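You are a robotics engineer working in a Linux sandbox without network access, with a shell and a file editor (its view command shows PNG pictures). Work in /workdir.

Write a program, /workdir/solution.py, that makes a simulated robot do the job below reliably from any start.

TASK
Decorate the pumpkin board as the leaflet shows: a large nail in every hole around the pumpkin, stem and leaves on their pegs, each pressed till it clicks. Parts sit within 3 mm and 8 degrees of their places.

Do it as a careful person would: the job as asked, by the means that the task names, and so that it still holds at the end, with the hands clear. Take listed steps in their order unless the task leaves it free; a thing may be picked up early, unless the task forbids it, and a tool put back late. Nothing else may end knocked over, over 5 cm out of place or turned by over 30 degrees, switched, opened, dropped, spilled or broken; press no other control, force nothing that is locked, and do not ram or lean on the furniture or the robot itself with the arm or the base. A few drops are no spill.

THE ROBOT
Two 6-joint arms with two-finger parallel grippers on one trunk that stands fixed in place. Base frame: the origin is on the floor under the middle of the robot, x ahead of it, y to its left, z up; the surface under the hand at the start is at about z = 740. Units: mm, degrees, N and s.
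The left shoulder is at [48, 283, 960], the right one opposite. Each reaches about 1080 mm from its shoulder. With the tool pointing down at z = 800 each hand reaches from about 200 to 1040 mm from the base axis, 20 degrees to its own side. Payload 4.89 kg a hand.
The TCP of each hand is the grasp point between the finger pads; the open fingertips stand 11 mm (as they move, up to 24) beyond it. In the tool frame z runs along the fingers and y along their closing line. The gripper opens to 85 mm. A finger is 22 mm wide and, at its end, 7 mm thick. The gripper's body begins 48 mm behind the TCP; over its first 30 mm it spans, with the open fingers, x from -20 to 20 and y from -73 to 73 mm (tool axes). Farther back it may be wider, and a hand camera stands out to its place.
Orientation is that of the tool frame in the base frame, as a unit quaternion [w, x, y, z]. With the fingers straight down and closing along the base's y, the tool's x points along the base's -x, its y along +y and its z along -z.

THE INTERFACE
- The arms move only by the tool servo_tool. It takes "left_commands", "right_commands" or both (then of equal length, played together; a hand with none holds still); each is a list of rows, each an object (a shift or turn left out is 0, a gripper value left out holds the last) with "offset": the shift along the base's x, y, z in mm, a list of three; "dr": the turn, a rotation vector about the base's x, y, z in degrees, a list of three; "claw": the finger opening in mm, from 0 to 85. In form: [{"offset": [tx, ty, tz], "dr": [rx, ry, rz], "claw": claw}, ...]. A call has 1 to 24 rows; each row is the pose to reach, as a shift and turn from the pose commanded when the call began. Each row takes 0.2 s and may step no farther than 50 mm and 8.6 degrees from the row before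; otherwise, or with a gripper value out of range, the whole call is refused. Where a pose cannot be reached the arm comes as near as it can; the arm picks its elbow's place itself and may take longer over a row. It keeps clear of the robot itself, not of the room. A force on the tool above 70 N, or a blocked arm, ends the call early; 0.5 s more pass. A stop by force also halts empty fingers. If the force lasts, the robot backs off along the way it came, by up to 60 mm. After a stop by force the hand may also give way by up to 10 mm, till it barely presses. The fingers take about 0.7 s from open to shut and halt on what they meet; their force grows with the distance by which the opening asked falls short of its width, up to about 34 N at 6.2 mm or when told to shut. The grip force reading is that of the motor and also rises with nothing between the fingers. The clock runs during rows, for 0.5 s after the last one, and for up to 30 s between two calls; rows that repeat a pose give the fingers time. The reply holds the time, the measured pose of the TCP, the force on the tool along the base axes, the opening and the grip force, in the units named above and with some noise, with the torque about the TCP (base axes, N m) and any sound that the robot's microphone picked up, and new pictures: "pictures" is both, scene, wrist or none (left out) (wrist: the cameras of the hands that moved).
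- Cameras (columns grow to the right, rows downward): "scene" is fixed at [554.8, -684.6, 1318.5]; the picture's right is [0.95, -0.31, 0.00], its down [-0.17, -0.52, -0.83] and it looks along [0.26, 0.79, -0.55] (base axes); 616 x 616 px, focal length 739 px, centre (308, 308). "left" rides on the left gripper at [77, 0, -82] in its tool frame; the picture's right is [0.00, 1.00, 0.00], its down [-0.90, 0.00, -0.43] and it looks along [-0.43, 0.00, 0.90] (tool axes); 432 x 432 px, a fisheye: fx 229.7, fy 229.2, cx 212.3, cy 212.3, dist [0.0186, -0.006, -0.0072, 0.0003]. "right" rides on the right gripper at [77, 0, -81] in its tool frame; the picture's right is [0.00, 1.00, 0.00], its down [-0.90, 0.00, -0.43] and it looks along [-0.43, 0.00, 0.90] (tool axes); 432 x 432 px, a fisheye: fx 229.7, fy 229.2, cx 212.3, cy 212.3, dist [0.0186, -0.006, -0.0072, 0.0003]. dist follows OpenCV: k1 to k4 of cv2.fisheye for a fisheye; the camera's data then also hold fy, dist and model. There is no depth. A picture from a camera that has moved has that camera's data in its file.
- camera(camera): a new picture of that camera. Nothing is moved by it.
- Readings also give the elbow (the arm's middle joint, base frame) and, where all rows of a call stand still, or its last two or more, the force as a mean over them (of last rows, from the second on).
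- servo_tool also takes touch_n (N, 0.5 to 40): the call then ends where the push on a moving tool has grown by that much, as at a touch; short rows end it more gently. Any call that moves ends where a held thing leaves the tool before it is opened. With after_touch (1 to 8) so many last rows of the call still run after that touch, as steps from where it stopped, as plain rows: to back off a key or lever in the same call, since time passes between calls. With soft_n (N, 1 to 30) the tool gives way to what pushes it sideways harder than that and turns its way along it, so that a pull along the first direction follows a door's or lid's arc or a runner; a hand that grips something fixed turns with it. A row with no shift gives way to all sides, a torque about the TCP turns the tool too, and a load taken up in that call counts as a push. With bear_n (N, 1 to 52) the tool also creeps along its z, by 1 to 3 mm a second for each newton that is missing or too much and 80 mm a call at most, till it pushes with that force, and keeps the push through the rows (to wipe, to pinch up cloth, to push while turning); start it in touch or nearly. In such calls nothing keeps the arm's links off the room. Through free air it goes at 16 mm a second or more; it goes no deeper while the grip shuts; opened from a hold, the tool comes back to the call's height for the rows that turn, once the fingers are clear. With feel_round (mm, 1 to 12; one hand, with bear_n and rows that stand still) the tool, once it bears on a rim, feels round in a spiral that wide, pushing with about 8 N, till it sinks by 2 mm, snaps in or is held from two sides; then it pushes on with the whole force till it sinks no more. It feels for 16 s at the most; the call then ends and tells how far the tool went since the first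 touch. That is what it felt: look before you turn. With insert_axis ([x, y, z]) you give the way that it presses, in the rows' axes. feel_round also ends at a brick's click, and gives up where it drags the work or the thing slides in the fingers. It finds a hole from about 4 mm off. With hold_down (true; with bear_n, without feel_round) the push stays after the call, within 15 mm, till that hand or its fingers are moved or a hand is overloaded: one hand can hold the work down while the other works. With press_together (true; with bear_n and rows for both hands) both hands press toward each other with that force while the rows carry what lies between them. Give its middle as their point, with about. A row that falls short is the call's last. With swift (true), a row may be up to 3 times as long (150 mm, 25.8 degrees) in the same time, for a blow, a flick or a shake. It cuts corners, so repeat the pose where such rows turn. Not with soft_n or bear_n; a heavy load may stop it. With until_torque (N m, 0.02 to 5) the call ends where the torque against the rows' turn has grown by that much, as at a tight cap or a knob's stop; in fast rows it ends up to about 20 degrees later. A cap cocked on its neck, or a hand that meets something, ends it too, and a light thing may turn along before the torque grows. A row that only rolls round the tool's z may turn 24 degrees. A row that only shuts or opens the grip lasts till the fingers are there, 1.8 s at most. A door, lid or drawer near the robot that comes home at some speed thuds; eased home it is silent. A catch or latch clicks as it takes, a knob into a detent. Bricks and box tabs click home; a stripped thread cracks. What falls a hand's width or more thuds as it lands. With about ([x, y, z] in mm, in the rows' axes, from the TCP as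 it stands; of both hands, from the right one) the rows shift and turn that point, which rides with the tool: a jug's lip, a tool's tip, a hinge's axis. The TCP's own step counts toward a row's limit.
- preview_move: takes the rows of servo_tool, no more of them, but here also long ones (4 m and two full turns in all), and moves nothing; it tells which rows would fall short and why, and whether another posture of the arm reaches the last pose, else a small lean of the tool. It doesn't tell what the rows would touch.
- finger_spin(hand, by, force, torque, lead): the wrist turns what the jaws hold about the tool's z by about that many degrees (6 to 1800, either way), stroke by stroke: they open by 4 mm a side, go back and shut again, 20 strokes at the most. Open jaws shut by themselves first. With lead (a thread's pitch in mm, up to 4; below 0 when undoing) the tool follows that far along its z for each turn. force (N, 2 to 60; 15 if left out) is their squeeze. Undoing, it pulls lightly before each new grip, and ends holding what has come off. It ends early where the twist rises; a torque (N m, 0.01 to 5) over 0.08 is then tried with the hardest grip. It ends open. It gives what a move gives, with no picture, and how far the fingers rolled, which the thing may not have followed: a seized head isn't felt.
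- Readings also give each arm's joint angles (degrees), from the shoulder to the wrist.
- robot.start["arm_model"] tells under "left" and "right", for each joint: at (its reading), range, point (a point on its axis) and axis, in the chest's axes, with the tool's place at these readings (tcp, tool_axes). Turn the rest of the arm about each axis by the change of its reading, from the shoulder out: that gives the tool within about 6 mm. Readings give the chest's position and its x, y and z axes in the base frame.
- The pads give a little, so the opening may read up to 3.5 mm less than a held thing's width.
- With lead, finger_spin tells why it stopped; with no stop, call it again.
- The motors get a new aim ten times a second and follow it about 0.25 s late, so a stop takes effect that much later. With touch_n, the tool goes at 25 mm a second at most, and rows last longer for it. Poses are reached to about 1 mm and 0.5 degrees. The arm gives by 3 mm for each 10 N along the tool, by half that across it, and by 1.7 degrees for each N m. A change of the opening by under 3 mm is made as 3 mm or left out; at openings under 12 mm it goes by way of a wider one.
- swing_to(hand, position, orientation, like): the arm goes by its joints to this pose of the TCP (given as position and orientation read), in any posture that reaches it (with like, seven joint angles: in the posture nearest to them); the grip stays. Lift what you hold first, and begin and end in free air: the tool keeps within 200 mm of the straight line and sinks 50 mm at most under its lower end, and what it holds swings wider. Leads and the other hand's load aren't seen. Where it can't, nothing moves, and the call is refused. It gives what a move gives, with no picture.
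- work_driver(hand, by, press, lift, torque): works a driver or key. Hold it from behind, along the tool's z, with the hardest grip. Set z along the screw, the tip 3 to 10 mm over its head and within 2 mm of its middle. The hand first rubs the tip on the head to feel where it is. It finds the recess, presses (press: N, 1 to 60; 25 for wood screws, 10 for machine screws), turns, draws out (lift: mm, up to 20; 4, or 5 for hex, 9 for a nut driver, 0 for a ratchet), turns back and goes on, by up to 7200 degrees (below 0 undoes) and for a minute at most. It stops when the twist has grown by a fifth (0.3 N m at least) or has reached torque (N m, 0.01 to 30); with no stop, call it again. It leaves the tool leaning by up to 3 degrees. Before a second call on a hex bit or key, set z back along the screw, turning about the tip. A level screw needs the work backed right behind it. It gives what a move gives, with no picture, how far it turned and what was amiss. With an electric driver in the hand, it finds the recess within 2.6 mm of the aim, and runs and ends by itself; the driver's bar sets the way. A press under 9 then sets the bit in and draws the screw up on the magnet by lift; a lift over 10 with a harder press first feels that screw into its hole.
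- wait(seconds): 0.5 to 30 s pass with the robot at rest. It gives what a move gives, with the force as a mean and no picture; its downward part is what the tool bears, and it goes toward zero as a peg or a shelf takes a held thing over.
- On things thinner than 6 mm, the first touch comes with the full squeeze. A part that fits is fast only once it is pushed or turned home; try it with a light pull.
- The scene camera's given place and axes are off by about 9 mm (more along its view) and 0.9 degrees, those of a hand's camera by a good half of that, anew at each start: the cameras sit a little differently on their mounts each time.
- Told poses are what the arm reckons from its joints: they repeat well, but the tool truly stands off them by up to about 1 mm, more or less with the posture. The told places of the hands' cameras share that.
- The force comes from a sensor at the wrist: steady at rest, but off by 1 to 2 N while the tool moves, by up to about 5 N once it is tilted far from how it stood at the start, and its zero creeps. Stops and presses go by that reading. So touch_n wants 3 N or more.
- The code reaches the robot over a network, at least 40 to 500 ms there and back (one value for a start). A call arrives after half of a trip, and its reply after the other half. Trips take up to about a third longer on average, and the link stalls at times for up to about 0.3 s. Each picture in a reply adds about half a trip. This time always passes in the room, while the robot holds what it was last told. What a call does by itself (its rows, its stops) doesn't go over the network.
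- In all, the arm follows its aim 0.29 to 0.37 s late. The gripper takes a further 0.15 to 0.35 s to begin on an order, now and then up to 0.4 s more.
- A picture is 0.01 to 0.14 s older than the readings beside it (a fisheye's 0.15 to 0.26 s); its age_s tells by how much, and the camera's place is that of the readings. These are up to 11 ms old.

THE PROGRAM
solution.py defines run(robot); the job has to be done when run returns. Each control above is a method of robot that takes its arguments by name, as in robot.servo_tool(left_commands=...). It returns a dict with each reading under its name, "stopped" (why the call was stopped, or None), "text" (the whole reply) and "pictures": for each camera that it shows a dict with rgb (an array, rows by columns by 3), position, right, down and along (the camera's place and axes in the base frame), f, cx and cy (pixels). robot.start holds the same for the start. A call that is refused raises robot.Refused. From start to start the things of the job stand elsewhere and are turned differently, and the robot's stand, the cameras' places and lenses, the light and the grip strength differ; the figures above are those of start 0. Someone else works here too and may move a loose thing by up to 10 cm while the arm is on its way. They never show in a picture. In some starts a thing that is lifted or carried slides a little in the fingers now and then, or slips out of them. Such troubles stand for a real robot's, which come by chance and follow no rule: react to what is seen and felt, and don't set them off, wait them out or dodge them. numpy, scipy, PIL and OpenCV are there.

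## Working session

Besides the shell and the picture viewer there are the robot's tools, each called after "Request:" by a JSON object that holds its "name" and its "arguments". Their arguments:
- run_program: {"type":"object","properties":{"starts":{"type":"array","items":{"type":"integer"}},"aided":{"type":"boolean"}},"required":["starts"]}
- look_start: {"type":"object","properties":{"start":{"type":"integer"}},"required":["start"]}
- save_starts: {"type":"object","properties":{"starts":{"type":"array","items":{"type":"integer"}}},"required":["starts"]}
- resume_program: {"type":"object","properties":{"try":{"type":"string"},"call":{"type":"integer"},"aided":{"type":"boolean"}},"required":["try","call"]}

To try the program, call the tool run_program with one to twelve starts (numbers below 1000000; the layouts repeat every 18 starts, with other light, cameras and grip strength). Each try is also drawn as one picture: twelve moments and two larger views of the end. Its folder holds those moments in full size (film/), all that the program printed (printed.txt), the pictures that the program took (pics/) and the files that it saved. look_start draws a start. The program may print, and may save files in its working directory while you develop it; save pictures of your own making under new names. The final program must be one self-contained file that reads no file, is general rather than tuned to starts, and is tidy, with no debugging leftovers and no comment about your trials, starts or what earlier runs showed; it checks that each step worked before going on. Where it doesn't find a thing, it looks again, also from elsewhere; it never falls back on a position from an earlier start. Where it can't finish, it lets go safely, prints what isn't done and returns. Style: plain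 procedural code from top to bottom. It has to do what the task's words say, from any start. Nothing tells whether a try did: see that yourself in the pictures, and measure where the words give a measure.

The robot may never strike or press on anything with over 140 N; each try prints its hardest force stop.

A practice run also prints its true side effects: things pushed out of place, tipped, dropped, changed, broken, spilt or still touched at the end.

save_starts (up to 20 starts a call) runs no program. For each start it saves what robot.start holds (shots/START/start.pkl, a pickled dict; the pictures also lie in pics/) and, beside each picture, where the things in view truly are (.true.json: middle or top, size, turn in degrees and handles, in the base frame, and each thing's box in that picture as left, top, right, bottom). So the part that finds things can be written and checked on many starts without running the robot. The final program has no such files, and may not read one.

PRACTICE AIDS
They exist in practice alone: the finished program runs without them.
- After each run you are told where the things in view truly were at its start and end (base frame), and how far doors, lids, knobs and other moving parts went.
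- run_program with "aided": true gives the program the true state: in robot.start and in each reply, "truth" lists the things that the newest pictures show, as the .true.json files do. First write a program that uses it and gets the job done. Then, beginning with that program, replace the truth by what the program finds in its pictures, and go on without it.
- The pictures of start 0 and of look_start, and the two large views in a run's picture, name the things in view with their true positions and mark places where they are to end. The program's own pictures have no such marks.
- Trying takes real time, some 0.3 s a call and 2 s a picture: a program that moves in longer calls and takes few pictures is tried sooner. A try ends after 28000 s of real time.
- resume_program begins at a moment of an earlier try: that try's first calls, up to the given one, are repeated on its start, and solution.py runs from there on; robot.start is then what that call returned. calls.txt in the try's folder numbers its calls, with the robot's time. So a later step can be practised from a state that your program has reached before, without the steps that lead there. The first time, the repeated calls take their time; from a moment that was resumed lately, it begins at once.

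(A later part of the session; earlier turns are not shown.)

```bash
cd /workdir && cat src/60_plan.py src/65_grips.py
```

```text
# ---------------------------------------------------------------- reach, room and ways
# A hand's pose is (x, y, z, yaw, tilt), with the TCP's place.

ARM_BASE = np.array([60.0, 420.0, 960.0])
UPPER_ARM, FOREARM, ARM_OFFSET, WRIST_LINK, WRIST_TO_TCP = 425.0, 392.2, 134.0, 100.0, 241.8
BALL = np.array([(0, 0, -1)] + [(*(r * along(a)), z) for r, z in ((0.7, -0.7), (1, 0)) for a in range(0, 360, 45)])
NO_LOAD = np.zeros((0, 3))
CRUISE = 52.0


def parked(hand):
    """Where a hand waits while the other one works."""
    return np.array([420, 370 * SIDE[hand], 1000, 0, 0], float)


def pose_for(point, spot, yaw, tilt):
    """The pose that brings a point of the tool's frame to a spot."""
    return np.r_[spot - attitude(yaw, tilt) @ point, yaw, tilt]


def moved(pose, shift):
    return pose + np.r_[shift, 0, 0]


def raised(pose, height):
    return moved(pose, height * UP)


def carried(poses, points):
    """Points of the tool's frame in the base frame."""
    return poses[..., None, :3] + points @ np.swapaxes(attitude(poses[..., 3], poses[..., 4]), -1, -2)


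def posture(hand, poses):
    """The arm's stretch, heading and wrist roll at each pose, and points along its wrist and forearm."""
    base = ARM_BASE * [1, SIDE[hand], 1]
    axes = attitude(poses[:, 3], poses[:, 4])
    x, z = axes[..., 0], axes[..., 2]
    wrist = poses[:, :3] - WRIST_TO_TCP * z - base
    lean = np.degrees(np.arcsin(np.minimum(ARM_OFFSET / np.hypot(*wrist.T[:2]), 1)))
    heading = heading_of(wrist.T) + SIDE[hand] * lean
    ahead, aside = at_height(along(heading), 0), at_height(along(heading + 90), 0)
    link = np.cross(z, aside)
    link /= np.linalg.norm(link, axis=1, keepdims=True)
    knuckle = wrist - WRIST_LINK * link
    out, up = (knuckle * ahead).sum(1), knuckle[:, 2]
    span = np.hypot(out, up)
    roll = np.degrees(np.arctan2((x * np.cross(link, z)).sum(1), -(x * link).sum(1)))
    rise = np.arctan2(up, out) + np.arccos(np.minimum((UPPER_ARM ** 2 + span ** 2 - FOREARM ** 2) / (2 * UPPER_ARM * span), 1))
    elbow = UPPER_ARM * (np.cos(rise)[:, None] * ahead + np.sin(rise)[:, None] * UP)
    end = knuckle + SIDE[hand] * ARM_OFFSET * aside
    bones = ((wrist + 90 * z, wrist - 20 * z, 4), (wrist, knuckle - 20 * link, 4), (knuckle, end, 5), (end, elbow, 9))
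    return span, heading, roll, base + np.concatenate([np.linspace(a, b, n, axis=1) for a, b, n in bones], 1)


def strain(hand, poses, slack=0.0):
    """How near each pose is to the arm's limits: 0 well inside, infinite out of reach."""
    span, _, roll, _ = posture(hand, poses)
    cost = (np.maximum(span - 740, 0) / 45) ** 2 + np.maximum(np.abs(roll) - 155, 0) / 15
    return np.where((span < 809 + slack) & (span > 220 - slack) & (np.abs(roll) < 171 + slack), cost, np.inf)


def skin(box, spacing):
    """Points all over a box's faces."""
    lines = [np.linspace(a, b, int(np.ceil(abs(b - a) / spacing)) + 1) for a, b in np.reshape(box, (3, 2))]
    points = np.stack(np.meshgrid(*lines, indexing='ij'), -1)
    outer = np.ones(points.shape[:3], bool)
    outer[1:-1, 1:-1, 1:-1] = False
    return points[outer]


@lru_cache(None)
def hand_points(opening):
    """Points on the finger ends, and on the rest of the hand with its camera."""
    boxes = finger_boxes(opening)
    ends = [skin(box, 4) for box in boxes[0::4] + boxes[1::4]]
    boxes = boxes[2::4] + boxes[3::4] + [(-20, 20, -40, 40, -70, -48), (55, 99, -22, 22, -104, -60),
                                         (40, 77, -15, 15, -140, -100), (-62, -40, -20, 20, -125, -78)]
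    barrel = [(*(radius * along(a)), z) for z, radius in ((-64, 38), (-80, 40), (-100, 43), (-120, 45), (-140, 45))
              for a in range(0, 360, 15)]
    return np.concatenate(ends), np.concatenate([skin(box, 10) for box in boxes] + [barrel])


def shapes_of(thing):
    """A loose thing as outlines, each with its height over the table."""
    if thing['name'] != 'nail':
        return [(placed(thing['pose'], part_outline(thing['name'])), thing['foot'] + PART_THICK)]
    if thing['stance'] != 'lying':
        top = NAIL_STANDS if thing['stance'] == 'standing' else NAIL_LENGTH + 1
        return [(placed(thing['pose'], HEAD_RADIUS * SQUARE), thing['foot'] + top)]
    boxes = ((0, NAIL_LENGTH / 2, 1, 4.0), (-6, 13, 1, 5.4), (-12, 7, 1, 7.0), (-HEAD_BACK, 1, HEAD_RADIUS, 2 * HEAD_RADIUS))
    return [(placed(thing['pose'], SQUARE * [length, width] + [x, 0]), thing['foot'] + top) for x, length, width, top in boxes]


def obstacles(hand, without=None, foot=0.0):
    """Height maps of all that is in a hand's way, widened for its finger ends, its body and its arm."""
    things = [thing for thing in S['loose'] if thing is not without and thing['score'] > SURE + 0.04 * len(thing['failed'])]
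    shapes = [shape for thing in things for shape in shapes_of(thing)]
    for name, peg in PEGS.items():
        outline, height = (part_outline(name), PART_THICK) if name in S['set'] else (PEG_HALF * SQUARE, PEG_TALL)
        shapes.append((placed(S['board'], peg + outline), BOARD_THICK + height))
    shapes += [(placed(S['board'], hole + HEAD_RADIUS * SQUARE), BOARD_THICK + NAIL_STANDS + 2)
               for k, hole in enumerate(HOLES) if k in S['set']]
    shapes.append((parked(OTHER[hand])[:2] + 120 * along(np.arange(0, 360, 30)), WALL))
    heights = supports()
    for outline, height in sorted(shapes, key=lambda shape: shape[1]):
        paint(heights, outline, float(height))
    heights = np.maximum(heights, S['others'])
    heights[heights > foot + 0.5] += 1.5
    body = grown(heights, 5)
    return dict(tight=grown(heights, 1), roomy=grown(heights, 3), body=body, arm=cv2.dilate(body, np.ones((25, 25))))


def is_clear(hand, poses, opening, room, gap=0.0, load=NO_LOAD, fit='roomy'):
    """At which of the poses the arm, the hand and its load stay the gap above everything."""
    ends, body = hand_points(round(opening))
    clear = np.ones(len(poses), bool)
    for points, layer, margin in ((np.r_[ends, load], fit, 0), (body, 'body', 2), (None, 'arm', 8)):
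        if clear.any():
            if points is None:
                spots = (posture(hand, poses[clear])[3][:, :, None] + 45 * BALL).reshape(clear.sum(), -1, 3)
            else:
                spots = carried(poses[clear], points)
            clear[clear] = (spots[..., 2] - S['table'][hand] - lookup(room[layer], spots) >= gap + margin).all(1)
    return clear


def unwound(hand, pose):
    """The same pose, with its yaw counted within the wrist's range."""
    heading = posture(hand, pose[None])[1][0]
    return np.r_[pose[:3], heading + wrap(pose[3] - heading), pose[4]]


def between(start, goal, pivot=0.0, step=40.0):
    """Rows from one pose to another; seen from above, a point pivot mm behind the TCP goes straight."""
    def back(poses):
        return pivot * attitude(poses[..., 3], poses[..., 4])[..., :2, 2]

    swing = np.hypot(*(goal - start)[3:])
    length = np.linalg.norm((goal - start)[:3] - np.r_[back(goal) - back(start), 0]) + pivot * np.radians(swing)
    shares = np.linspace(0, 1, int(max(length / step, swing / 7.2)) + 2)[1:, None]
    poses = start + shares * (goal - start)
    poses[:, :2] += back(poses) - back(start) - shares * (back(goal) - back(start))
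    return poses


def route(hand, start, goal, opening, room, load=NO_LOAD):
    """Rows of a clear way between two poses in free air, or None."""
    start, goal = unwound(hand, start), unwound(hand, goal)
    middle = (start + goal) / 2
    hub = np.r_[640, 0.5 * middle[1] + 60 * SIDE[hand], max(middle[2], S['table'][hand] + 150), middle[3], 0]
    ends = np.r_[hand_points(round(opening))[0], load]
    cruise = [raised(pose, max(S['table'][hand] + CRUISE - carried(pose, ends)[:, 2].min(), 0)) for pose in (start, goal)]
    ways = [cruise, []] if np.linalg.norm((goal - start)[:2]) > 130 else [[]]
    for height in (20, 45, 80):
        level = max(start[2], goal[2]) + height - 20
        ways += [[raised(middle, height)], [raised(start, height), raised(goal, height)],
                 [raised(start, level - start[2]), raised(goal, level - goal[2])]]
    ways += [[hub], [raised(start, 25), hub, raised(goal, 25)], [raised(start, 70), raised(hub, 60), raised(goal, 70)]]
    for way in ways:
        corners = [start, *way, goal]
        for pivot in (0.0, WRIST_TO_TCP):
            fine = np.concatenate([between(a, b, pivot, 12.0) for a, b in zip(corners, corners[1:])])
            roll = posture(hand, fine)[2]
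            if (np.isfinite(strain(hand, fine, 2.5)).all() and (np.abs(np.diff(roll)) < 90).all()
                    and is_clear(hand, fine, opening, room, 5.0, load).all()):
                legs = [between(a, b, pivot) for a, b in zip(corners, corners[1:])]
                return np.concatenate([np.r_[leg, leg[-1:]] for leg in legs])
    return None


# ---------------------------------------------------------------- choosing grips and places

CAMERA = np.array([77.0, 0.0, -82.0])
HELD_HEAD = np.array([-7.3, 0.0, 20.6])
PICK_TILT = 50.0
SET_TILT = PICK_TILT - 90 + NAIL_SLOPE
NAIL_AXIS = attitude(0, SET_TILT).T @ -UP
HELD_TIP = HELD_HEAD + NAIL_LENGTH * NAIL_AXIS
# Spot, yaw and width of the grip across each part's sides.
PART_GRIPS = {'stem': ((0, 8), 90, 24.8), 'yellow leaf': ((-7, 1.2), -10.5, 34.0), 'green leaf': ((7, 1.6), 13.2, 34.0)}
TILTS = (0, 10, -10, 20, -20, 30, -30, 40, 50)


def pad_point(width, tilt, height):
    """The middle of the pads at this height over their lowest corner."""
    s, c = np.sin(np.radians(abs(tilt))), np.cos(np.radians(tilt))
    inward = min(11, height / (2 * s + 1e-9))
    return np.array([np.sign(tilt) * (inward - 11), 0, fingertip(width) - (height - inward * s) / c])


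def grips_for(thing):
    """The ways to take a thing: each brings a point of the tool to a spot of the thing.

    For an upright nail, laid tells how spot, yaw and tilt change when it is laid down.
    """
    def grip(kind, point, spot, yaw, tilt, width, opening, cost, **laid):
        return dict(kind=kind, point=point, spot=spot, yaw=yaw, tilt=tilt, width=width, opening=opening, cost=cost, **laid)

    head = (-HEAD_BACK, 0, HEAD_RADIUS)
    if thing['name'] != 'nail':
        middle, heading, width = PART_GRIPS[thing['name']]
        ways = [('sides', middle, heading, width, 0)]
        for skew in range(-75, 91, 15):
            x, y = placed(np.r_[0, 0, -heading - skew], part_outline(thing['name'])).T
            spot = placed(np.r_[0, 0, heading + skew], (x.mean(), (y.min() + y.max()) / 2))
            ways.append(('askew', spot, heading + skew, np.ptp(y), 2.5 + abs(np.sin(np.radians(2 * skew))) + abs(skew) / 90))
        return [grip(kind, pad_point(width, tilt, 4.5), (*spot, 6), yaw + flip, tilt, width, span + spare,
                     price + abs(tilt - 10) / 20 + (spare < 10))
                for kind, spot, yaw, span, price in ways for flip in (0, 180) for tilt in TILTS for spare in (7, 13)]
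    if thing['stance'] == 'standing':
        return [grip('rim', np.array([-1.0, 0, 17.0]), (0, 0, NAIL_STANDS - 1), yaw, -30, 10.4, 20, 0,
                     laid=dict(spot=(-HEAD_BACK, 0, 14), yaw=180, tilt=45)) for yaw in range(0, 360, 30)]
    if thing['stance'] == 'upended':
        return [grip('stalk', (0, 0, fingertip(3) - 5) - height * UP @ attitude(0, tilt), (0, 0, 0), yaw, tilt, 2.5, 14,
                     height / 20 + abs(tilt + 15) / 20, laid=dict(spot=head, yaw=0, tilt=tilt + 50))
                for yaw in range(0, 360, 15) for tilt in (-30, -15, 0) for height in (24, 35)]
    grips = [grip('head', HELD_HEAD, head, 180, PICK_TILT, 10.4, opening, cost) for opening, cost in ((20, 0), (16, 1))]
    for flip, tilt in [(flip, tilt) for flip in (0, 180) for tilt in TILTS]:
        price = abs(tilt - 5) / 20
        grips += [grip('shank', pad_point(3, tilt, 3.0 - 0.1 * x), (x, 0, 3.5 - 0.1 * x), flip + skew, tilt, 2.5,
                       opening + 0.45 * abs(skew), price + abs(skew) / 15 + abs(x + 3) / 8 + (12 - opening) / 4)
                  for x in (-3, 4, 11, 18) for skew in (0, 15, -15, 30, -30) for opening in (12, 8)]
        grips += [grip('faces', np.array([x, 0, fingertip(1) + 1.9]), head, 90 + flip + skew, tilt,
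                       1.0, 12, 1.5 + price + abs(skew) / 12 + (x / 9) ** 2)
                  for x in (0, 5, -5, 8, -8, 11, -11) for skew in (0, 10, -10, 20, -20)]
    return grips


def grip_pose(hand, thing, grip):
    spot = np.r_[placed(thing['pose'], grip['spot'][:2]), S['table'][hand] + thing['foot'] + grip['spot'][2]]
    return pose_for(grip['point'], spot, thing['pose'][2] + grip['yaw'], grip['tilt'])


def load_of(hand, thing, grip):
    """Points on the underside of the held thing, in the tool's frame."""
    if grip['kind'] == 'head':
        return np.linspace(HELD_HEAD, HELD_TIP, 10)
    outline = np.linspace((-20, 0), (20, 0), 10) if thing['name'] == 'nail' else edge_points(part_outline(thing['name']), 4)[0]
    pose = grip_pose(hand, thing, grip)
    return (at_height(placed(thing['pose'], outline), S['table'][hand] + thing['foot']) - pose[:3]) @ attitude(*pose[3:])


def hover(hand, pose, opening, room, load=NO_LOAD, least=30):
    """The lowest pose over this one from which the hand can move off sideways, or None."""
    poses = np.array([raised(pose, least + more) for more in (0, 12, 28, 60)])
    good = np.isfinite(strain(hand, poses)) & is_clear(hand, poses, opening, room, 6.0, load)
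    return poses[good.argmax()] if good.any() else None


def can_grip(hand, thing, grip, room, fit):
    pose = grip_pose(hand, thing, grip)
    return (np.isfinite(strain(hand, pose[None])[0])
            and all(is_clear(hand, pose[None], opening, room, fit=fit)[0] for opening in (grip['opening'], grip['width']))
            and hover(hand, pose, grip['opening'], room, load_of(hand, thing, grip)) is not None)


def on_board(name):
    """The part as it is to lie."""
    return dict(name=name, pose=np.r_[placed(S['board'], PEGS[name]), S['board'][2]], foot=BOARD_THICK)


def nail_pose(hand, spot, height, yaw, tip=HELD_TIP, tilt=SET_TILT):
    """The pose that holds the nail upright, its tip at this height over a spot of the board."""
    return pose_for(tip, np.r_[spot, board_top(hand) + height], yaw, tilt)


def setting_yaws(hand, hole, room):
    """The yaws at which the hand can set a nail into the hole and see it do so, the best first."""
    spot, middle = placed(S['board'], HOLES[hole]), placed(S['board'], PUMPKIN_MIDDLE)
    others = placed(S['board'], HOLES[[k for k in range(len(HOLES)) if k in S['set']]]) - spot
    options = []
    for yaw in range(-180, 180, 10):
        poses = np.array([nail_pose(hand, spot, -14, yaw), nail_pose(hand, spot, 25, yaw),
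                          nail_pose(hand, middle - 20 * along(yaw), -3, yaw)])
        seen = placed(np.r_[0, 0, -yaw], others)
        hidden = ((np.abs(seen[:, 1]) < 12) & (np.abs(seen[:, 0] + 20) < 50)).any()
        cost = strain(hand, poses).max() + abs(posture(hand, poses)[2][0]) / 40 + 3 * hidden
        if cost < 20 and is_clear(hand, poses, 20, room, 1.0).all():
            options.append((cost, yaw))
    return [yaw for _, yaw in sorted(options)]


def leads_home(hand, thing, grip, goal, room):
    """Whether the hand can set the thing into its place without another grip."""
    if thing['name'] != 'nail':
        return can_grip(hand, on_board(goal), grip, room, 'tight')
    if ('yaws', goal) not in room:
        room['yaws', goal] = setting_yaws(hand, goal, room)
    return grip['kind'] == 'head' and len(room['yaws', goal]) > 0


def grip_key(hand, grip):
    return hand, grip['kind'], grip['yaw'], grip['tilt']


def best_grip(thing, goal, rooms, direct):
    """The cheapest way to take a thing, as (cost, hand, grip, direct), or None."""
    grips = [grip for grip in grips_for(thing) if not direct or grip['kind'] in ('head', 'sides')]
    options = []
    for hand in rooms if grips else ():
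        poses = np.array([grip_pose(hand, thing, grip) for grip in grips])
        costs = strain(hand, raised(poses, 30))
        if direct and thing['name'] != 'nail':
            costs += strain(hand, np.array([raised(grip_pose(hand, on_board(goal), grip), 30) for grip in grips]))
        for cost, grip in zip(costs, grips):
            cost += grip['cost'] + (hand != S['active']) + 3 * thing['failed'].count(grip_key(hand, grip))
            cost += 1.5 * sum(key[1] == grip['kind'] for key in thing['failed'])
            options += [(cost + more, hand, grip, fit) for more, fit in ((0, 'roomy'), (2.5, 'tight')) if cost < np.inf]
    for cost, hand, grip, fit in sorted(options, key=lambda option: option[0]):
        if can_grip(hand, thing, grip, rooms[hand], fit) and (not direct or leads_home(hand, thing, grip, goal, rooms[hand])):
            return cost + 7 * (not direct), hand, grip, direct
    return None


def plan_pick(thing, goal):
    """The cheaper of taking the thing straight to its place and of laying it down handier first."""
    rooms = {hand: obstacles(hand, thing, thing['foot']) for hand in HANDS}
    plan = None if thing.get('leaning') else best_grip(thing, goal, rooms, True)
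    if plan and plan[0] < 7:
        return plan
    plans = [plan for plan in (plan, best_grip(thing, goal, rooms, False)) if plan]
    return min(plans, key=lambda plan: plan[0]) if plans else None


def plan_rest(hand, thing, grip, goal):
    """Where to lay the held thing so that it is easy to take again: the thing as it would lie, or None."""
    rooms = {other: obstacles(other) for other in HANDS}
    spots = cells(20).reshape(-1, 2)
    free = ndimage.distance_transform_edt(rooms[hand]['tight'][::4, ::4] == 0) * 4
    free = np.minimum(lookup(enlarge(free, 4), spots), spots[:, 0] - S['front'] - 25)
    costs = np.linalg.norm(spots - (590, 150 * SIDE[hand]), axis=1) + 5 * np.maximum(90 - free, 0)
    options = []
    for tried, k in enumerate(np.argsort(np.where(free > 45, costs, np.inf))[:min(60, (free > 45).sum())]):
        for heading in range(0, 360, 20):
            lying = dict(thing, pose=np.r_[spots[k], heading], foot=0.0, stance='lying', leaning=False, failed=[])
            if can_grip(hand, lying, grip, rooms[hand], 'roomy'):
                plans = [best_grip(dict(lying, pose=lying['pose'] + [0, 0, roll]), goal, rooms, True) for roll in (-15, 15)]
                if all(plans) and abs(wrap(heading)) > 25:
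                    options.append((sum(plan[0] for plan in plans) + strain(hand, grip_pose(hand, lying, grip)[None])[0], lying))
        if options and min(cost for cost, _ in options) < 4 + tried:
            break
    return min(options, key=lambda option: option[0])[1] if options else None


def viewpoints(hand, spot, attitudes, room, opening, lowest=125):
    """Clear poses that bring the hand's camera close over a spot of the table, the best first."""
    shifts = [np.zeros(2)] + [r * along(a) for r in (30, 60, 100) for a in range(0, 360, 45)]
    places = np.array([(*shift, height) for shift in shifts for height in lowest + np.array([0, 15, 35, 60, 95, 145])])
    poses, costs = [], []
    for yaw, tilt, price in attitudes:
        axes = attitude(yaw, tilt)
        sight = -places @ axes
        aimed = (np.abs(np.degrees(np.arctan2(-sight[:, 0], sight[:, 2])) - 15) < 40) & (np.abs(sight[:, 1]) < 0.6 * sight[:, 2])
        tcp = np.r_[spot, S['table'][hand]] + places - axes @ CAMERA
        poses.append(np.c_[tcp, np.tile((yaw, tilt), (len(places), 1))][aimed])
        costs.append((price + places[:, 2] + 1.2 * np.linalg.norm(places[:, :2], axis=1))[aimed])
    poses, costs = np.concatenate(poses), np.concatenate(costs)
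    costs = costs + 5 * strain(hand, poses)
    for k in np.argsort(costs)[:np.isfinite(costs).sum()]:
        if is_clear(hand, poses[k][None], opening, room, 10.0)[0]:
            yield poses[k]
```

```bash
cd /workdir && cat src/70_arm.py src/75_survey.py
```

```text
# ---------------------------------------------------------------- moving the hands

def call(name, **arguments):
    reply = getattr(S['robot'], name)(**arguments)
    if 'left_position' in reply:
        S['reading'] = reply
    S['clicked'] |= 'snap' in reply['text']
    return reply


def measured(hand):
    w, x, y, z = S['reading'][hand + '_orientation']
    return np.array(S['reading'][hand + '_position'], float), Rotation.from_quat([x, y, z, w]).as_matrix()


def opening_of(hand):
    return S['reading'][hand + '_opening']


def mask_decorations(pic):
    """Masks the nails that stand in the board, and then the parts that are fast on it."""
    def mask(outline, heights):
        corners = np.concatenate([at_height(placed(S['board'], outline), board_top(pic['hand']) + height) for height in heights])
        cv2.fillConvexPoly(pic['clear'], hull_of(pic, corners), 0)

    for hole in set(S['set']) - set(PEGS):
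        mask(HOLES[hole] + 3 * along(np.arange(0, 360, 30)), (0, NAIL_STANDS))
        mask(HOLES[hole] + 7.5 * along(np.arange(0, 360, 30)), (NAIL_STANDS - 2, NAIL_STANDS + 1))
    pic['with parts'] = pic['clear'].copy()
    for name in set(S['done']) & set(PEGS):
        mask(PEGS[name] + part_outline(name) + 3.5 * normals_of(part_outline(name)), (0, PART_THICK + 1))


def look(hand):
    raw = call('camera', camera=hand)['pictures'][hand]
    pic = prepare(raw, hand, *measured(hand), opening_of(hand))
    mask_decorations(pic)
    return pic


def take_bearings(hand):
    """Goes on from where the hand is found to be."""
    position, axes = S['told'][hand] = measured(hand)
    yaw = heading_of(axes[:2, 1]) - 90
    tilt = np.degrees(np.arctan2(axes[2, 0], -axes[2, 2]))
    S['pose'][hand] = unwound(hand, np.r_[position, yaw, tilt])


def trim(hand):
    """In free air: takes up what the arm's own aim has drifted from the pose that it was told."""
    (position, axes), (told, told_axes) = measured(hand), S['told'][hand]
    S['told'][hand] = (position + told) / 2, told_axes
    if np.degrees(Rotation.from_matrix(axes @ told_axes.T).magnitude()) > 0.9:
        take_bearings(hand)


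def lose(hand):
    """Notes where to look for the held thing: where it came from, and first where the hand is."""
    S['search'] = [S['held']['thing']['pose'][:2], measured(hand)[0][:2]]
    S['held'] = None


def follow(hand, poses, opening=None, touch=None):
    """Plays the poses, one to a row. Returns whether a touch ended the move; any other stop is trouble."""
    for first in range(0, len(poses), 24):
        position, axes = S['told'][hand]
        rows = [dict(offset=(pose[:3] - position).tolist(),
                     dr=Rotation.from_matrix(attitude(*pose[3:]) @ axes.T).as_rotvec(degrees=True).tolist(),
                     **({} if opening is None else {'claw': float(opening)})) for pose in poses[first:first + 24]]
        reply = call('servo_tool', **{hand + '_commands': rows}, **({} if touch is None else {'touch_n': touch}))
        last = np.array(poses[first:first + 24][-1])
        touched = 'as much as was asked' in reply['text']
        if 'left the tool' in reply['text'] and S['held']:
            lose(hand)
        if not touched and (reply['stopped'] or 'stopped in row' in reply['text'] or 'out of reach' in reply['text']):
            take_bearings(hand)
            raise RuntimeError(f'the {hand} hand was stopped on its way')
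        if touched:
            last[2] = measured(hand)[0][2]
        S['pose'][hand], S['told'][hand] = last, (last[:3], attitude(*last[3:]))
        if touched:
            return True
    return False


def glide(hand, goal, opening=None):
    """Goes straight to a pose in free air, and comes to rest there."""
    trim(hand)
    rows = between(unwound(hand, S['pose'][hand]), unwound(hand, goal))
    follow(hand, np.r_[rows, rows[-1:]], opening)


def travel(hand, goal, opening, room):
    """Goes to a pose by a clear way; a hand with a load keeps its grip. Returns whether there was a way."""
    trim(hand)
    load, opening = (S['held']['load'], opening_of(hand)) if S['held'] else (NO_LOAD, opening)
    lifts = np.array([0, 10, 22, 38, 70])
    starts = np.array([raised(S['pose'][hand], lift) for lift in lifts])
    free = np.isfinite(strain(hand, starts, 2.5))
    for width in np.linspace(opening_of(hand), opening, 2 + int(abs(opening - opening_of(hand)) / 10)):
        free &= is_clear(hand, starts, width, room, 5.0, load)
    rows = route(hand, starts[free.argmax()], goal, opening, room, load) if free.any() else None
    if rows is None:
        return False
    if not free[0]:
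        rise(hand, lifts[free.argmax()])
    if abs(opening - opening_of(hand)) > 1.5:
        set_fingers(hand, opening)
    follow(hand, rows)
    return True


def lower(hand, depth, touch=3.5, step=0.6):
    """Lowers the hand by up to this depth; returns whether it met something."""
    return follow(hand, between(S['pose'][hand], raised(S['pose'][hand], -depth), step=step), touch=touch)


def rise(hand, height, step=10.0):
    rows = between(S['pose'][hand], raised(S['pose'][hand], height), step=step)
    follow(hand, np.r_[rows, rows[-1:]])


def set_fingers(hand, opening):
    if call('servo_tool', **{hand + '_commands': [{'claw': float(opening)}]})['stopped']:
        take_bearings(hand)
    return opening_of(hand)


def park(hand):
    if np.linalg.norm((S['pose'][hand] - parked(hand))[:3]) < 10:
        return
    if not travel(hand, parked(hand), 50, obstacles(hand)):
        high = within_reach(hand, raised(S['pose'][hand], max(S['table'][hand] + 130 - S['pose'][hand][2], 0)))
        for pose in (high, np.r_[640, 150 * SIDE[hand], 950, high[3], 0], parked(hand)):
            glide(hand, pose)


def activate(hand):
    """Makes way for one hand by parking the other."""
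    park(OTHER[hand])
    S['active'] = hand


# ---------------------------------------------------------------- looking over the table

HIGH_VIEWS = {'right': ((650, -50, 270, 0), (650, -280, 270, 0), (650, -480, 270, 0), (560, -520, 420, 0),
                        (700, -680, 420, 0), (760, -480, 420, 0), (720, -300, 420, 0), (850, -50, 270, 0),
                        (850, -280, 270, 0), (850, -480, 270, 0), (900, -560, 270, -90), (900, -330, 270, -140)),
              'left': ((650, 350, 270, 0), (650, 130, 270, 0), (850, 130, 270, 0), (850, 350, 270, 0), (900, 300, 270, -140))}
RING_VIEWS = ((10, 0, 190, 0, 0), (20, 0, 105, 0, 0), (-40, 0, 120, 70, -25), (-20, 60, 120, 120, 10),
              (0, -40, 120, -70, -20), (-30, -20, 120, -110, 15))


def within_reach(hand, pose):
    """The pose, drawn back toward the robot as far as the arm needs."""
    poses = np.array([moved(pose, (-back, 0, 0)) for back in range(0, 300, 5)])
    return poses[np.argmax(strain(hand, poses) < 2)]


def look_from(hand, poses):
    """Pictures from those of the poses that can be got to, if need be higher up."""
    activate(hand)
    room, pics = obstacles(hand), []
    for pose in poses:
        for lift in (0, 40, 90):
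            goal = within_reach(hand, raised(np.array(pose, float), lift))
            if is_clear(hand, goal[None], 85, room, 10.0)[0] and travel(hand, goal, 85, room):
                pics.append(look(hand))
                break
    return pics


def look_over(hand, spots, lowest, attitudes=None, opening=85):
    """Pictures from close over the spots, with the hand in one of the attitudes or turned as it suits."""
    activate(hand)
    room, pics = obstacles(hand), []
    for spot in spots:
        handy = [(S['pose'][hand][3] + yaw, tilt, abs(yaw) / 10 + abs(tilt) / 3)
                 for yaw in range(-160, 161, 40) for tilt in (0, 25, -25)]
        poses = islice(viewpoints(hand, spot, attitudes or handy, room, opening, lowest), 5)
        if any(travel(hand, pose, opening, room) for pose in poses):
            pics.append(look(hand))
    return pics


def look_from_high():
    pics = []
    for hand in HANDS:
        activate(hand)
        park(hand)
        for x, y, height, yaw in HIGH_VIEWS[hand]:
            glide(hand, within_reach(hand, np.array([x, y, S['table'][hand] + height, yaw, 0.0])), 85)
            pics.append(look(hand))
        glide(hand, parked(hand))
        learn_table_hue(hand, [pic for pic in pics if pic['hand'] == hand])
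    return pics


def calibrate(hand):
    """Views the board's rings from all sides, to learn how the hand's camera truly sits."""
    pics = []
    for spread in (1.0, 0.5):
        pics += look_from(hand, [(S['board'][0] + dx, S['board'][1] + SIDE[hand] * dy, S['table'][hand] + height,
                                  SIDE[hand] * yaw * spread, tilt) for dx, dy, height, yaw, tilt in RING_VIEWS])
        pose = adjust_mount(hand, pics, S['board'])
        if pose is not None:
            S['board'] = pose
            S['calibrated'].append(hand)
            return pics
    raise RuntimeError(f'the {hand} camera did not make out the holes')


def follow_board(pic, fit=track_board):
    """Takes the board's pose from a close picture; returns whether the picture showed it."""
    pose = fit(pic, S['board'], [k for k in range(len(HOLES)) if k not in S['set']])
    if pose is not None:
        S['board'] = pose
    return pose is not None


def find_board(hand):
    """Looks at the board from above and finds its pose anew."""
    for dx, dy, height in ((-20, 0, 170), (-40, 40, 240), (-30, -40, 200), (0, 0, 140)):
        middle = placed(S['board'], PUMPKIN_MIDDLE)
        for pic in look_from(hand, [(middle[0] + dx, middle[1] + dy, S['table'][hand] + height, 0, 10)]):
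            if follow_board(pic):
                return
            rough, score = search_board([pic], middle, 130, np.arange(0, 360, 6.0))
            if score > 0.6:
                S['board'] = rough
    raise RuntimeError('the board is not to be seen')


def remember(found):
    """Adds a thing to the known loose ones, or freshens its record; returns whether it is new and sure."""
    known = [thing for thing in S['loose'] if thing['name'] == found['name']
             and (found['name'] != 'nail' or same_nail(found['pose'], thing['pose']))]
    if not known:
        known = [dict(score=0.0, failed=[])]
        S['loose'] += known
    thing = max(known, key=lambda thing: thing['score'])
    news = found['score'] > SURE >= thing['score']
    if found['score'] >= thing['score']:
        thing.update(found)
    return news


def forget(thing):
    """The thing is no longer there; its record stays for the grips that have failed at its place."""
    thing.update(score=0.0, examined=True)


def add_things(pics, part_points, nail_points):
    """Remembers what the pictures show; returns whether any of it is new and sure."""
    news = False
    for name in PEGS:
        part = name not in S['set'] and find_part(name, pics, part_points)
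        if part:
            paint(S['others'], placed(part['pose'], part_outline(name)), 0, 14)
            news |= remember(part)
    for nail in find_loose_nails(pics, nail_points):
        news |= remember(nail)
    return news


def search_around(hand, spot):
    """Looks about a spot for what was moved or dropped; returns whether anything new was found."""
    pics = look_over(hand, [spot] + [spot + 75 * along(bearing) for bearing in (45, 135, 225, 315)], 160)
    return bool(pics) and add_things(pics, grid(spot, 190, 2.0), grid(spot, 160, 1.0))


def survey():
    """Maps the table and finds the board and every loose thing; each survey looks from other places."""
    again = len(S['calibrated']) == len(HANDS)
    S['surveys'].append(len(S['set']))
    shift = again * 60 * along(len(S['surveys']) * 125)
    pics = look_from_high()
    if not S['set']:
        S['board'], score = search_board(pics, np.array([760, 50]), 330, np.arange(0, 360, 6.0), 4.0)
        if score < 0.6:
            raise RuntimeError('the board is not to be seen')
    map_table(pics)
    for pose in S['blocks']:  # A nail may stand anywhere in a block.
        paint(S['others'], placed(pose, BLOCK), BOARD_THICK + NAIL_STANDS)
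    for hand in HANDS:
        if hand in S['calibrated']:
            find_board(hand)
        else:
            pics += calibrate(hand)
        lanes = S['left'] + shift[1] - np.array((900, 765, 630) if hand == 'right' else (210, 350, 490))
        z = S['table'][hand] + 145
        poses = [(x + shift[0], y, z, 0, 0) for x, ys in ((600, lanes), (760, lanes[::-1]), (900, lanes)) for y in ys]
        pics += look_from(hand, poses + [(900, y - 50, z + 15, -140, 0) for y in lanes[::-1]])
        for pose, outline in again * slabs():
            points, normals = edge_points(outline, 80)
            spots = placed(pose, points + 25 * normals)
            pics += look_over(hand, spots[SIDE[hand] * (spots[:, 1] - S['board'][1]) >= 0], 125)
    map_table(pics)
    S['charted'], S['loose'] = S['others'], []
    add_things(pics, cells(2), cells(1)[360:1400, 100:900])
    S['loose'] += [dict(nail, failed=[]) for nail in find_standing_nails(pics)]
    note('SURVEY', [(t['name'][:2], t['pose'].round().tolist(), round(float(t['score']), 2)) for t in S['loose']])
```

```bash
cd /workdir && cat src/80_act.py src/90_run.py; cat dev/hook.py dev/tail.py dev/tail_drop.py
```

```text
# ---------------------------------------------------------------- taking and laying down

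LOOK_OPENING = 50


def middle_of(thing):
    return shapes_of(thing)[0][0].mean(0)


def find_again(thing, pics):
    """The thing as the pictures show it at or near its old place, or None."""
    middle = middle_of(thing)
    for block in S['blocks']:
        follow_block(block, pics)
    if thing['name'] != 'nail':
        return find_part(thing['name'], pics, grid(middle, 80, 2.0))
    least = 0.2 if thing['score'] > SURE else 0.3
    found = find_standing_nails(pics) if thing['stance'] == 'standing' else find_loose_nails(pics, grid(middle, 50, 1.0), least)
    others = [other for other in S['loose'] if other is not thing and other['name'] == 'nail' and other['score'] > SURE]
    found = [nail for nail in found if nail['stance'] == thing['stance'] and np.linalg.norm(nail['pose'][:2] - middle) < 35
             and not any(same_nail(nail['pose'], other['pose']) for other in others)]
    return max(found, key=lambda nail: nail['score'] + 0.2 * same_nail(nail['pose'], thing['pose']), default=None)


def examine(hand, thing, pics):
    """Updates the thing from the pictures, and from views all round it where they leave a doubt; forgets it if it is gone."""
    found = find_again(thing, pics) if pics else None
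    if not (found and found['score'] > SURE and found['lead'] > 0.25 and abs(wrap(found['pose'][2] - thing['pose'][2])) < 90):
        note('doubt', found and (found['pose'], round(float(found['score']), 2), round(float(found['lead']), 2)))
        pics = pics + look_over(hand, [middle_of(thing) + 30 * along(bearing) for bearing in (0, 120, 240)], 115)
        found = find_again(thing, pics) if pics else None
    note('look', thing['name'], thing['pose'], thing['score'], '->', found and (found['pose'], round(float(found['score']), 2), round(float(found['lead']), 2)))
    if found:
        thing.update(found, examined=True)
    else:
        if thing['score'] > SURE:
            S['search'] = [spot for spot in (thing.get('origin'), thing['pose'][:2]) if spot is not None]
        forget(thing)
    return bool(found)


def look_before_grip(hand, thing, grip):
    """Pictures of the thing with the hand turned as it is to grip."""
    room, pose = obstacles(hand), grip_pose(hand, thing, grip)
    opening = max(LOOK_OPENING, grip['opening'] + 8)
    pics = look_over(hand, [middle_of(thing)], 125, [(*pose[3:], 0)], opening) or look_over(hand, [middle_of(thing)], 125)
    for width in (opening, grip['opening']):
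        over = hover(hand, pose, width, room)
        if over is not None and travel(hand, over, width, room):
            return pics + [look(hand)]
    return pics


def draw_out(hand, nail):
    """Pulls the gripped nail from its block, and every other time rocks it too; returns whether the block has stayed."""
    start, block = S['pose'][hand], min(S['blocks'], key=lambda pose: np.linalg.norm(pose[:2] - nail['pose'][:2]))
    rocking = [moved(start, np.r_[1.5 * along(170 * k), 0.45 * k]) for k in range(32) for _ in range(3)]
    follow(hand, ([raised(start, 8)] if len(nail['failed']) % 2 else rocking) + [raised(start, 16)] * 2)
    if follow_block(block, [look(hand)]):
        return True
    lower(hand, 16, 5.0, 4.0)
    return False


def grasp(hand, thing, grip, load):
    """Shuts the fingers on the thing; it counts as held if they have it as planned, else they open again."""
    low = S['pose'][hand][2] - S['table'][hand] - thing['foot']
    try:
        width = set_fingers(hand, 0)
        note('width', width, S['reading'][hand + '_gripper_force'])
        as_planned = width > 8 if grip['kind'] == 'askew' else abs(width - grip['width']) < 2.6
        if as_planned and (width > 1 or grip['kind'] == 'faces') and (thing['stance'] != 'standing' or draw_out(hand, thing)):
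            S['held'] = dict(thing=dict(thing), grip=grip, load=load, width=width, low=low, tries=0)
            forget(thing)
    finally:
        if not S['held']:
            set_fingers(hand, grip['opening'])


def take(hand, thing, grip):
    """Grips the thing and lifts it; returns whether the fingers hold it as planned."""
    if not can_grip(hand, thing, grip, obstacles(hand, thing, thing['foot']), 'tight'):
        note('cannot grip')
        return False
    room, pose, load = obstacles(hand), grip_pose(hand, thing, grip), load_of(hand, thing, grip)
    over = hover(hand, pose, grip['opening'], room, load)
    if over is None or not travel(hand, over, grip['opening'], room):
        note('no way to grip')
        return False
    pose = unwound(hand, pose)
    ends = carried(pose, hand_points(round(grip['opening']))[0])
    if grip['kind'] == 'faces':
        floor, reach = 0.8, 2.3
    elif thing['stance'] != 'lying':
        floor, reach = 0.0, 0.0
    else:
        floor = ends[:, 2].min() - S['table'][hand] - thing['foot']
        reach = floor + 2.5
    touched = lower(hand, over[2] - pose[2] - 4, 6.0, 4.0) or lower(hand, 4 + reach)
    height = S['pose'][hand][2] - pose[2] + floor
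    note('take', hand, grip['kind'], grip['tilt'], grip['yaw'], grip['point'], 'touched', touched, height, measured(hand)[0] - pose[:3])
    if height < 2.5:
        rise(hand, max(floor, 0.4) if touched else reach)
        grasp(hand, thing, grip, load)
    rise(hand, over[2] - S['pose'][hand][2], 5.0)
    return bool(S['held'])


def check_grip(hand):
    held, width = S['held'], opening_of(hand)
    if abs(width - held['width']) > 1.5:
        held['width'] = width
        if width < 1:
            lose(hand)
        raise RuntimeError(f"the {held['thing']['name']} has slipped")


def carry(hand, goal):
    if not travel(hand, goal, None, obstacles(hand)):
        raise RuntimeError(f"there is no way to carry the {S['held']['thing']['name']}")
    check_grip(hand)


def let_go(hand, lift=30):
    set_fingers(hand, max(S['held']['grip']['opening'], opening_of(hand) + 6))
    S['held'] = None
    rise(hand, lift, 6.0)


def put_down_here(hand):
    """Lowers the held thing onto whatever is under it."""
    lower(hand, S['pose'][hand][2] - S['table'][hand], 4.0, 2.5)
    S['search'] = [S['pose'][hand][:2]]
    let_go(hand)


def lay_down(hand, goal):
    """Lays the held thing on a free spot, turned so that it is easy to take."""
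    held = S['held']
    thing, grip = held['thing'], dict(held['grip'], **held['grip'].get('laid', {}))
    held['tries'] += 1
    lying = plan_rest(hand, thing, grip, goal) if held['tries'] < 3 else None
    if lying is None:
        put_down_here(hand)
        return
    pose = grip_pose(hand, lying, grip)
    carry(hand, raised(pose, 35))
    lower(hand, 28, 5.0, 3.0) or lower(hand, 7.5)
    note('laid', lying['pose'], S['pose'][hand][2] - pose[2], opening_of(hand))
    let_go(hand)
    S['loose'].append(dict(lying, score=1.0, origin=thing['pose'][:2]))


# ---------------------------------------------------------------- setting things into the board

PROBES = ((0, 0), (1.8, 0), (-1.8, 0), (0.9, 1.6), (-0.9, -1.6), (0.9, -1.6), (-0.9, 1.6), (3.6, 0), (-3.6, 0))


def over_pumpkin(hand, hole):
    """Brings the held nail over the pumpkin's middle, turned as the hole needs it, and finds the board from there."""
    for _ in range(3):
        yaws = setting_yaws(hand, hole, obstacles(hand))
        if not yaws:
            break
        middle = placed(S['board'], PUMPKIN_MIDDLE) - 20 * along(yaws[0])
        carry(hand, nail_pose(hand, middle, 14, yaws[0]))
        before = S['board']
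        if not follow_board(look(hand)):
            find_board(hand)
        elif np.abs(S['board'] - before).max() < 5:
            return middle, S['pose'][hand][3]
    raise RuntimeError('there is no way to the hole')


def set_nail(hand, hole):
    """Feels the held nail into the hole and pushes it down."""
    middle, yaw = over_pumpkin(hand, hole)
    note('board', S['board'])
    if not (lower(hand, 8, 5.0, 2.0) or lower(hand, 11)):
        raise RuntimeError('the nail does not reach the board')
    drop = S['pose'][hand][2] - nail_pose(hand, middle, 0, yaw)[2]
    S['note'] = dict(hole=hole, drop=drop)
    tip = HELD_TIP + drop * NAIL_AXIS
    S['held']['load'] = np.linspace(HELD_HEAD, tip, 10)
    rise(hand, 9)
    spot = placed(S['board'], HOLES[hole])
    carry(hand, nail_pose(hand, spot, 8, yaw, tip))
    seen = follow_board(look(hand), fit_board)
    note('nail', hole, 'yaw', yaw, 'drop', drop, seen, placed(np.r_[0, 0, -yaw], placed(S['board'], HOLES[hole]) - spot))
    spot = placed(S['board'], HOLES[hole])
    for offset in PROBES:
        flat = nail_pose(hand, placed(np.r_[spot, yaw], offset), 0, yaw, tip)
        glide(hand, raised(flat, 2.5))
        lower(hand, 7, 3.0, 0.5)
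        depth = flat[2] - S['pose'][hand][2]
        note('probe', offset, depth, placed(np.r_[0, 0, -yaw], (measured(hand)[0] - flat[:3])[:2]))
        if depth > 1.0:
            check_grip(hand)
            S['set'].append(hole)
            lower(hand, 21 - depth, 17.0, 0.8)
            note('pushed', flat[2] - measured(hand)[0][2], placed(np.r_[0, 0, -yaw], (measured(hand)[0] - flat[:3])[:2]), S['clicked'], S['reading'][hand + '_wrist_force'])
            return
        rise(hand, 2.5)
    rise(hand, 10)


def held_part(hand, pic, guess):
    """The held part's pose as the picture shows it."""
    name = S['held']['thing']['name']
    foot = measured(hand)[0][2] - S['table'][hand] - S['held']['low']
    pose, agreement = fit_outline([pic], part_outline(name), guess, foot, PART_THICK, 2, tint=0.6)
    note('held', pose - guess, agreement)
    if agreement < 0.4:
        raise RuntimeError(f'the {name} has shifted in the fingers')
    return pose


def set_part(hand, name):
    """Works the held part onto its peg and pushes it down."""
    grip = S['held']['grip']
    attitudes = [(*grip_pose(hand, on_board(name), grip)[3:], 0)]
    pics = look_over(hand, [placed(S['board'], PUMPKIN_MIDDLE)], 165, attitudes, S['held']['width'])
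    if not (pics and follow_board(pics[0])):
        find_board(hand)
    home = grip_pose(hand, on_board(name), grip)
    home[2] = board_top(hand) + S['held']['low']
    carry(hand, raised(home, 30))
    home, part = unwound(hand, home), on_board(name)['pose']
    for height in (14, 11.5):
        pic = look(hand)
        seen = follow_board(pic, fit_board)
        error = (measured(hand)[0] - home[:3])[:2]
        part = held_part(hand, pic, part + np.r_[error, 0])
        goal = on_board(name)['pose']
        spin = wrap(goal[2] - part[2])
        note('part', name, goal - part, seen, S['board'])
        home = np.r_[placed(np.r_[goal[:2], spin], home[:2] + error - part[:2]), home[2], home[3] + spin, home[4]]
        part = goal
        glide(hand, raised(home, height))
    lower(hand, 6, 3.0, 0.4)
    note('touch', S['pose'][hand][2] - home[2], measured(hand)[0] - home[:3])
    for radius in (0.8, 1.4, 2.0, 2.6, None):
        height = S['pose'][hand][2] - home[2]
        if height < PEG_TALL - 1.6:
            check_grip(hand)
            S['set'].append(name)
            lower(hand, height + 7, 17.0, 0.7)
            note('pushed', measured(hand)[0] - home[:3], S['clicked'], S['reading'][hand + '_wrist_force'])
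            if S['clicked'] or S['pose'][hand][2] - home[2] < 3:
                return
            S['set'].remove(name)
            break
        if radius:
            top = raised(home, height - 1.3)
            spiral = [moved(top, np.r_[(radius - 0.6 + a / 1200) * along(a), 0]) for a in np.linspace(0, 720, 20)]
            follow(hand, [top, *spiral, top, top])
            lower(hand, 3, 3.0, 0.4)
            note('wiggled', radius, S['pose'][hand][2] - home[2], measured(hand)[0] - home[:3])
    rise(hand, 20)


def place_of(goal):
    """Where the thing for this goal stands, and how high its top is over the board."""
    return (placed(S['board'], PEGS[goal]), PART_THICK) if goal in PEGS else (placed(S['board'], HOLES[goal]), NAIL_STANDS)


def is_on_peg(hand, name):
    spot = place_of(name)[0]
    pics = look_over(hand, [spot], 150)
    part = find_part(name, pics, grid(spot, 80, 2.0)) if pics else None
    note('on peg', part and part['pose'] - on_board(name)['pose'])
    return bool(part) and np.linalg.norm(part['pose'][:2] - spot) < 5 and abs(wrap(part['pose'][2] - S['board'][2])) < 12


def press_home(hand, goal):
    """Presses on the set thing with the shut fingers till it clicks; returns how high it then stands, or None."""
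    spot, top = place_of(goal)
    room = obstacles(hand)
    poses = np.array([pose_for(np.array([0, 0, fingertip(0)]), np.r_[spot, board_top(hand) + top], yaw, tilt)
                      for yaw in range(-180, 180, 15) for tilt in (0, -8, 8, -16, 16, -25, 25)])
    costs = strain(hand, raised(poses, 25)) + np.abs(poses[:, 4]) / 4 + np.abs(wrap(poses[:, 3] - S['pose'][hand][3])) / 90
    for pose in poses[np.argsort(costs)[:20]]:
        if is_clear(hand, raised(pose, 6)[None], 0, room)[0] and travel(hand, raised(pose, 25), 0, room):
            touched = lower(hand, 13, 6.0, 3.0) or lower(hand, 15)
            touched &= goal not in PEGS or S['pose'][hand][2] - pose[2] < PEG_TALL - 3
            rest = S['reading'][hand + '_wrist_force'][2]
            note('press touch', touched, measured(hand)[0] - pose[:3], rest)
            for _ in range(12):
                if touched and not S['clicked'] and S['reading'][hand + '_wrist_force'][2] - rest < 47:
                    rise(hand, -2.5, 0.8)
                    note('press', measured(hand)[0] - pose[:3], S['reading'][hand + '_wrist_force'], S['clicked'])
            height = measured(hand)[0][2] - pose[2]
            rise(hand, pose[2] + 25 - S['pose'][hand][2], 5.0)
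            return height if touched else None
    raise RuntimeError('there is no way to press')


def finish(hand, goal):
    """Lets go of the set thing and sees to it that it has clicked."""
    if S['held']:
        let_go(hand, 25)
    height = 0.0
    if not S['clicked']:
        find_board(hand)
        height = press_home(hand, goal) if goal not in PEGS or is_on_peg(hand, goal) else None
    if height is None:
        S['set'].remove(goal)
        S['search'] = [place_of(goal)[0]]
    elif S['clicked'] or height < 0.6:
        S['done'].append(goal)


# ---------------------------------------------------------------- the job

GOALS = [*PEGS, *range(len(HOLES))]


def things_for(goal):
    return [thing for thing in S['loose'] if thing['name'] == (goal if goal in PEGS else 'nail')]


def choose(goal, least):
    """The thing to take next and how, or None. Nails beside the board go first, while it is still bare."""
    def rank(thing):
        handy = 'origin' in thing and not thing['failed']
        return np.linalg.norm(thing['pose'][:2] - S['board'][:2]) / 5000 + 0.2 * len(thing['failed']) - min(thing['score'], SURE) - handy

    for thing in sorted(things_for(goal), key=rank):
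        if thing['score'] > least and len(thing['failed']) < 10 * thing['score'] - 2:
            plan = plan_pick(thing, goal)
            if plan:
                return thing, *plan[1:]
            note('no plan', thing['pose'], thing['score'])
    return None


def fetch(goal, thing, hand, grip, direct):
    """Takes the thing, and sets it into its place if the grip allows that."""
    note('GOAL', goal, hand, grip['kind'], grip['tilt'], direct)
    activate(hand)
    S['clicked'] = False
    thing['failed'].append(grip_key(hand, grip))
    if examine(hand, thing, look_before_grip(hand, thing, grip)) and take(hand, thing, grip) and direct:
        (set_part if goal in PEGS else set_nail)(hand, goal)


def check_on(things):
    thing = max(things, key=lambda thing: thing['score'])
    thing['examined'] = True
    examine('left' if thing['pose'][1] > 0 else 'right', thing, [])


def advance(goal):
    """Does the next thing that the goal needs; returns False where nothing is left to try."""
    hand, things = S['active'], things_for(goal)
    unchecked = [thing for thing in things if not thing.get('examined')]
    doubtful = [thing for thing in unchecked if thing['score'] <= SURE]
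    if goal in S['set']:
        finish(hand, goal)
    elif S['held']:
        lay_down(hand, goal)
    elif S['search']:
        note('search', S['search'][-1])
        if search_around(hand, S['search'].pop()):
            S['search'] = []
    elif doubtful and sum(thing['score'] > SURE for thing in things) < len(GOALS) - len(S['set']):
        check_on(doubtful)
    elif choice := choose(goal, SURE):
        fetch(goal, *choice)
    elif unchecked:
        check_on(unchecked)
    elif choice := choose(goal, 0.3):
        fetch(goal, *choice)
    elif S['surveys'].count(len(S['set'])) < 3:
        survey()
    else:
        return False
    return True


def withdraw():
    if S['held']:
        put_down_here(S['active'])
    for hand in HANDS:
        park(hand)


def run(robot):
    S.update(robot=robot, reading=robot.start, clicked=False, told={}, pose={}, active=None, held=None, loose=[], search=[],
             set=[], done=[], calibrated=[], surveys=[], charted=WALL, mount={hand: np.zeros(6) for hand in HANDS},
             table={hand: 740.0 for hand in HANDS}, **{'table hue': {}})
    troubles = (RuntimeError, ValueError, IndexError, robot.Refused)
    for hand in HANDS:
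        take_bearings(hand)
    for hand in HANDS:
        glide(hand, parked(hand))
    for goal in GOALS:
        for _ in range(80):
            try:
                if goal in S['done'] or not advance(goal):
                    break
            except troubles as trouble:
                note('TROUBLE', repr(trouble), traceback.format_exc().split('File')[-1].replace('\n', ' ')[-150:] if not isinstance(trouble, RuntimeError) else '')
    for _ in range(3):
        try:
            withdraw()
        except troubles as trouble:
            print(trouble)
    missing = [goal if goal in PEGS else f'nail {goal + 1}' for goal in GOALS if goal not in S['done']]
    print('Not done: ' + ', '.join(missing) if missing else 'Done: every part and nail has clicked home.')

# ---- dev only
import pickle, time, traceback
np.set_printoptions(precision=2, suppress=True, linewidth=200)
LOG=[]
_call=call
def call(name, **kw):
    r=_call(name,**kw); S['n']=S.get('n',0)+1
    extra=[l[:260] for l in r['text'].split('\n') if not l.startswith(('stops so far','left_','right_','time','chest','left joints','right joints')) and l.strip()]
    if name=='camera':
        h=kw['camera']; pic=dict(r['pictures'][h]); pic['rgb']=np.asarray(pic['rgb'],np.uint8); pic['cam']=h; pic['n']=S['n']
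        import inspect; pic['tag']='/'.join(f.function for f in inspect.stack()[2:5])
        pic['state']={k:v for k,v in S['reading'].items() if k not in ('pictures','arm_model','truth')}; pic['truth']=r.get('truth')
        pic['S']=pickle.dumps({k:S.get(k) for k in ('board','set','done','held','blocks','loose','note')})
        LOG.append(S['n'])
        with open('log.seq','ab') as f: pickle.dump(pic,f)
        open('notes.txt','w').write('\n'.join(NOTES)+'\n')
    else:
        extra=[l for l in extra if 'as much as was asked' not in l and not l.startswith('stops so far') and l!='heard: snap']
        if extra: note('TEXT',*extra)
    return r
NOTES=[]
def note(*a):
    NOTES.append(f"{S.get('n',0)} t{S['reading']['time']:.0f} "+' '.join(f'{x:.2f}' if isinstance(x,(float,np.floating)) else str(x) for x in a))
def dump():
    open('notes.txt','w').write('\n'.join(NOTES)+'\n')
    pickle.dump({k:v for k,v in S.items() if k not in ('robot','reading')},open('S.pkl','wb'))
_run=run
def run(robot):
    import resource
    t=time.process_time()
    try: _run(robot)
    finally:
        dump(); print('cpu',round(time.process_time()-t),'MB',resource.getrusage(resource.RUSAGE_SELF).ru_maxrss//1024,'pics',len(LOG),'surveys',S.get('surveys'),'trouble',sum('TROUBLE' in n for n in NOTES))
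_set_nail=set_nail
RNG=None
DROPPED=[]
def set_nail(hand,hole):
    global RNG
    if RNG is None: RNG=np.random.default_rng(int(abs(S['robot'].start['left_position'][0])*10))
    if hole in (2,5,8,11,14) and hole not in DROPPED:
        DROPPED.append(hole)
        middle,yaw=over_pumpkin(hand,hole)
        kind=RNG.choice(['hole','hole','any','any','block'])
        if kind=='hole': spot,h=placed(S['board'],HOLES[hole])+5*along(RNG.uniform(0,360)),6
        elif kind=='any': spot,h=placed(S['board'],RNG.uniform(-115,115,2)),38
        else: spot,h=placed(S['blocks'][RNG.integers(len(S['blocks']))],RNG.uniform(-1,1,2)*[55,18]),12
        try: carry(hand,nail_pose(hand,spot,h,yaw))
        except RuntimeError: kind='middle'
        set_fingers(hand,20); note('FORCED DROP',kind,spot); lose(hand); rise(hand,25)
        raise RuntimeError('forced')
    _set_nail(hand,hole)
```

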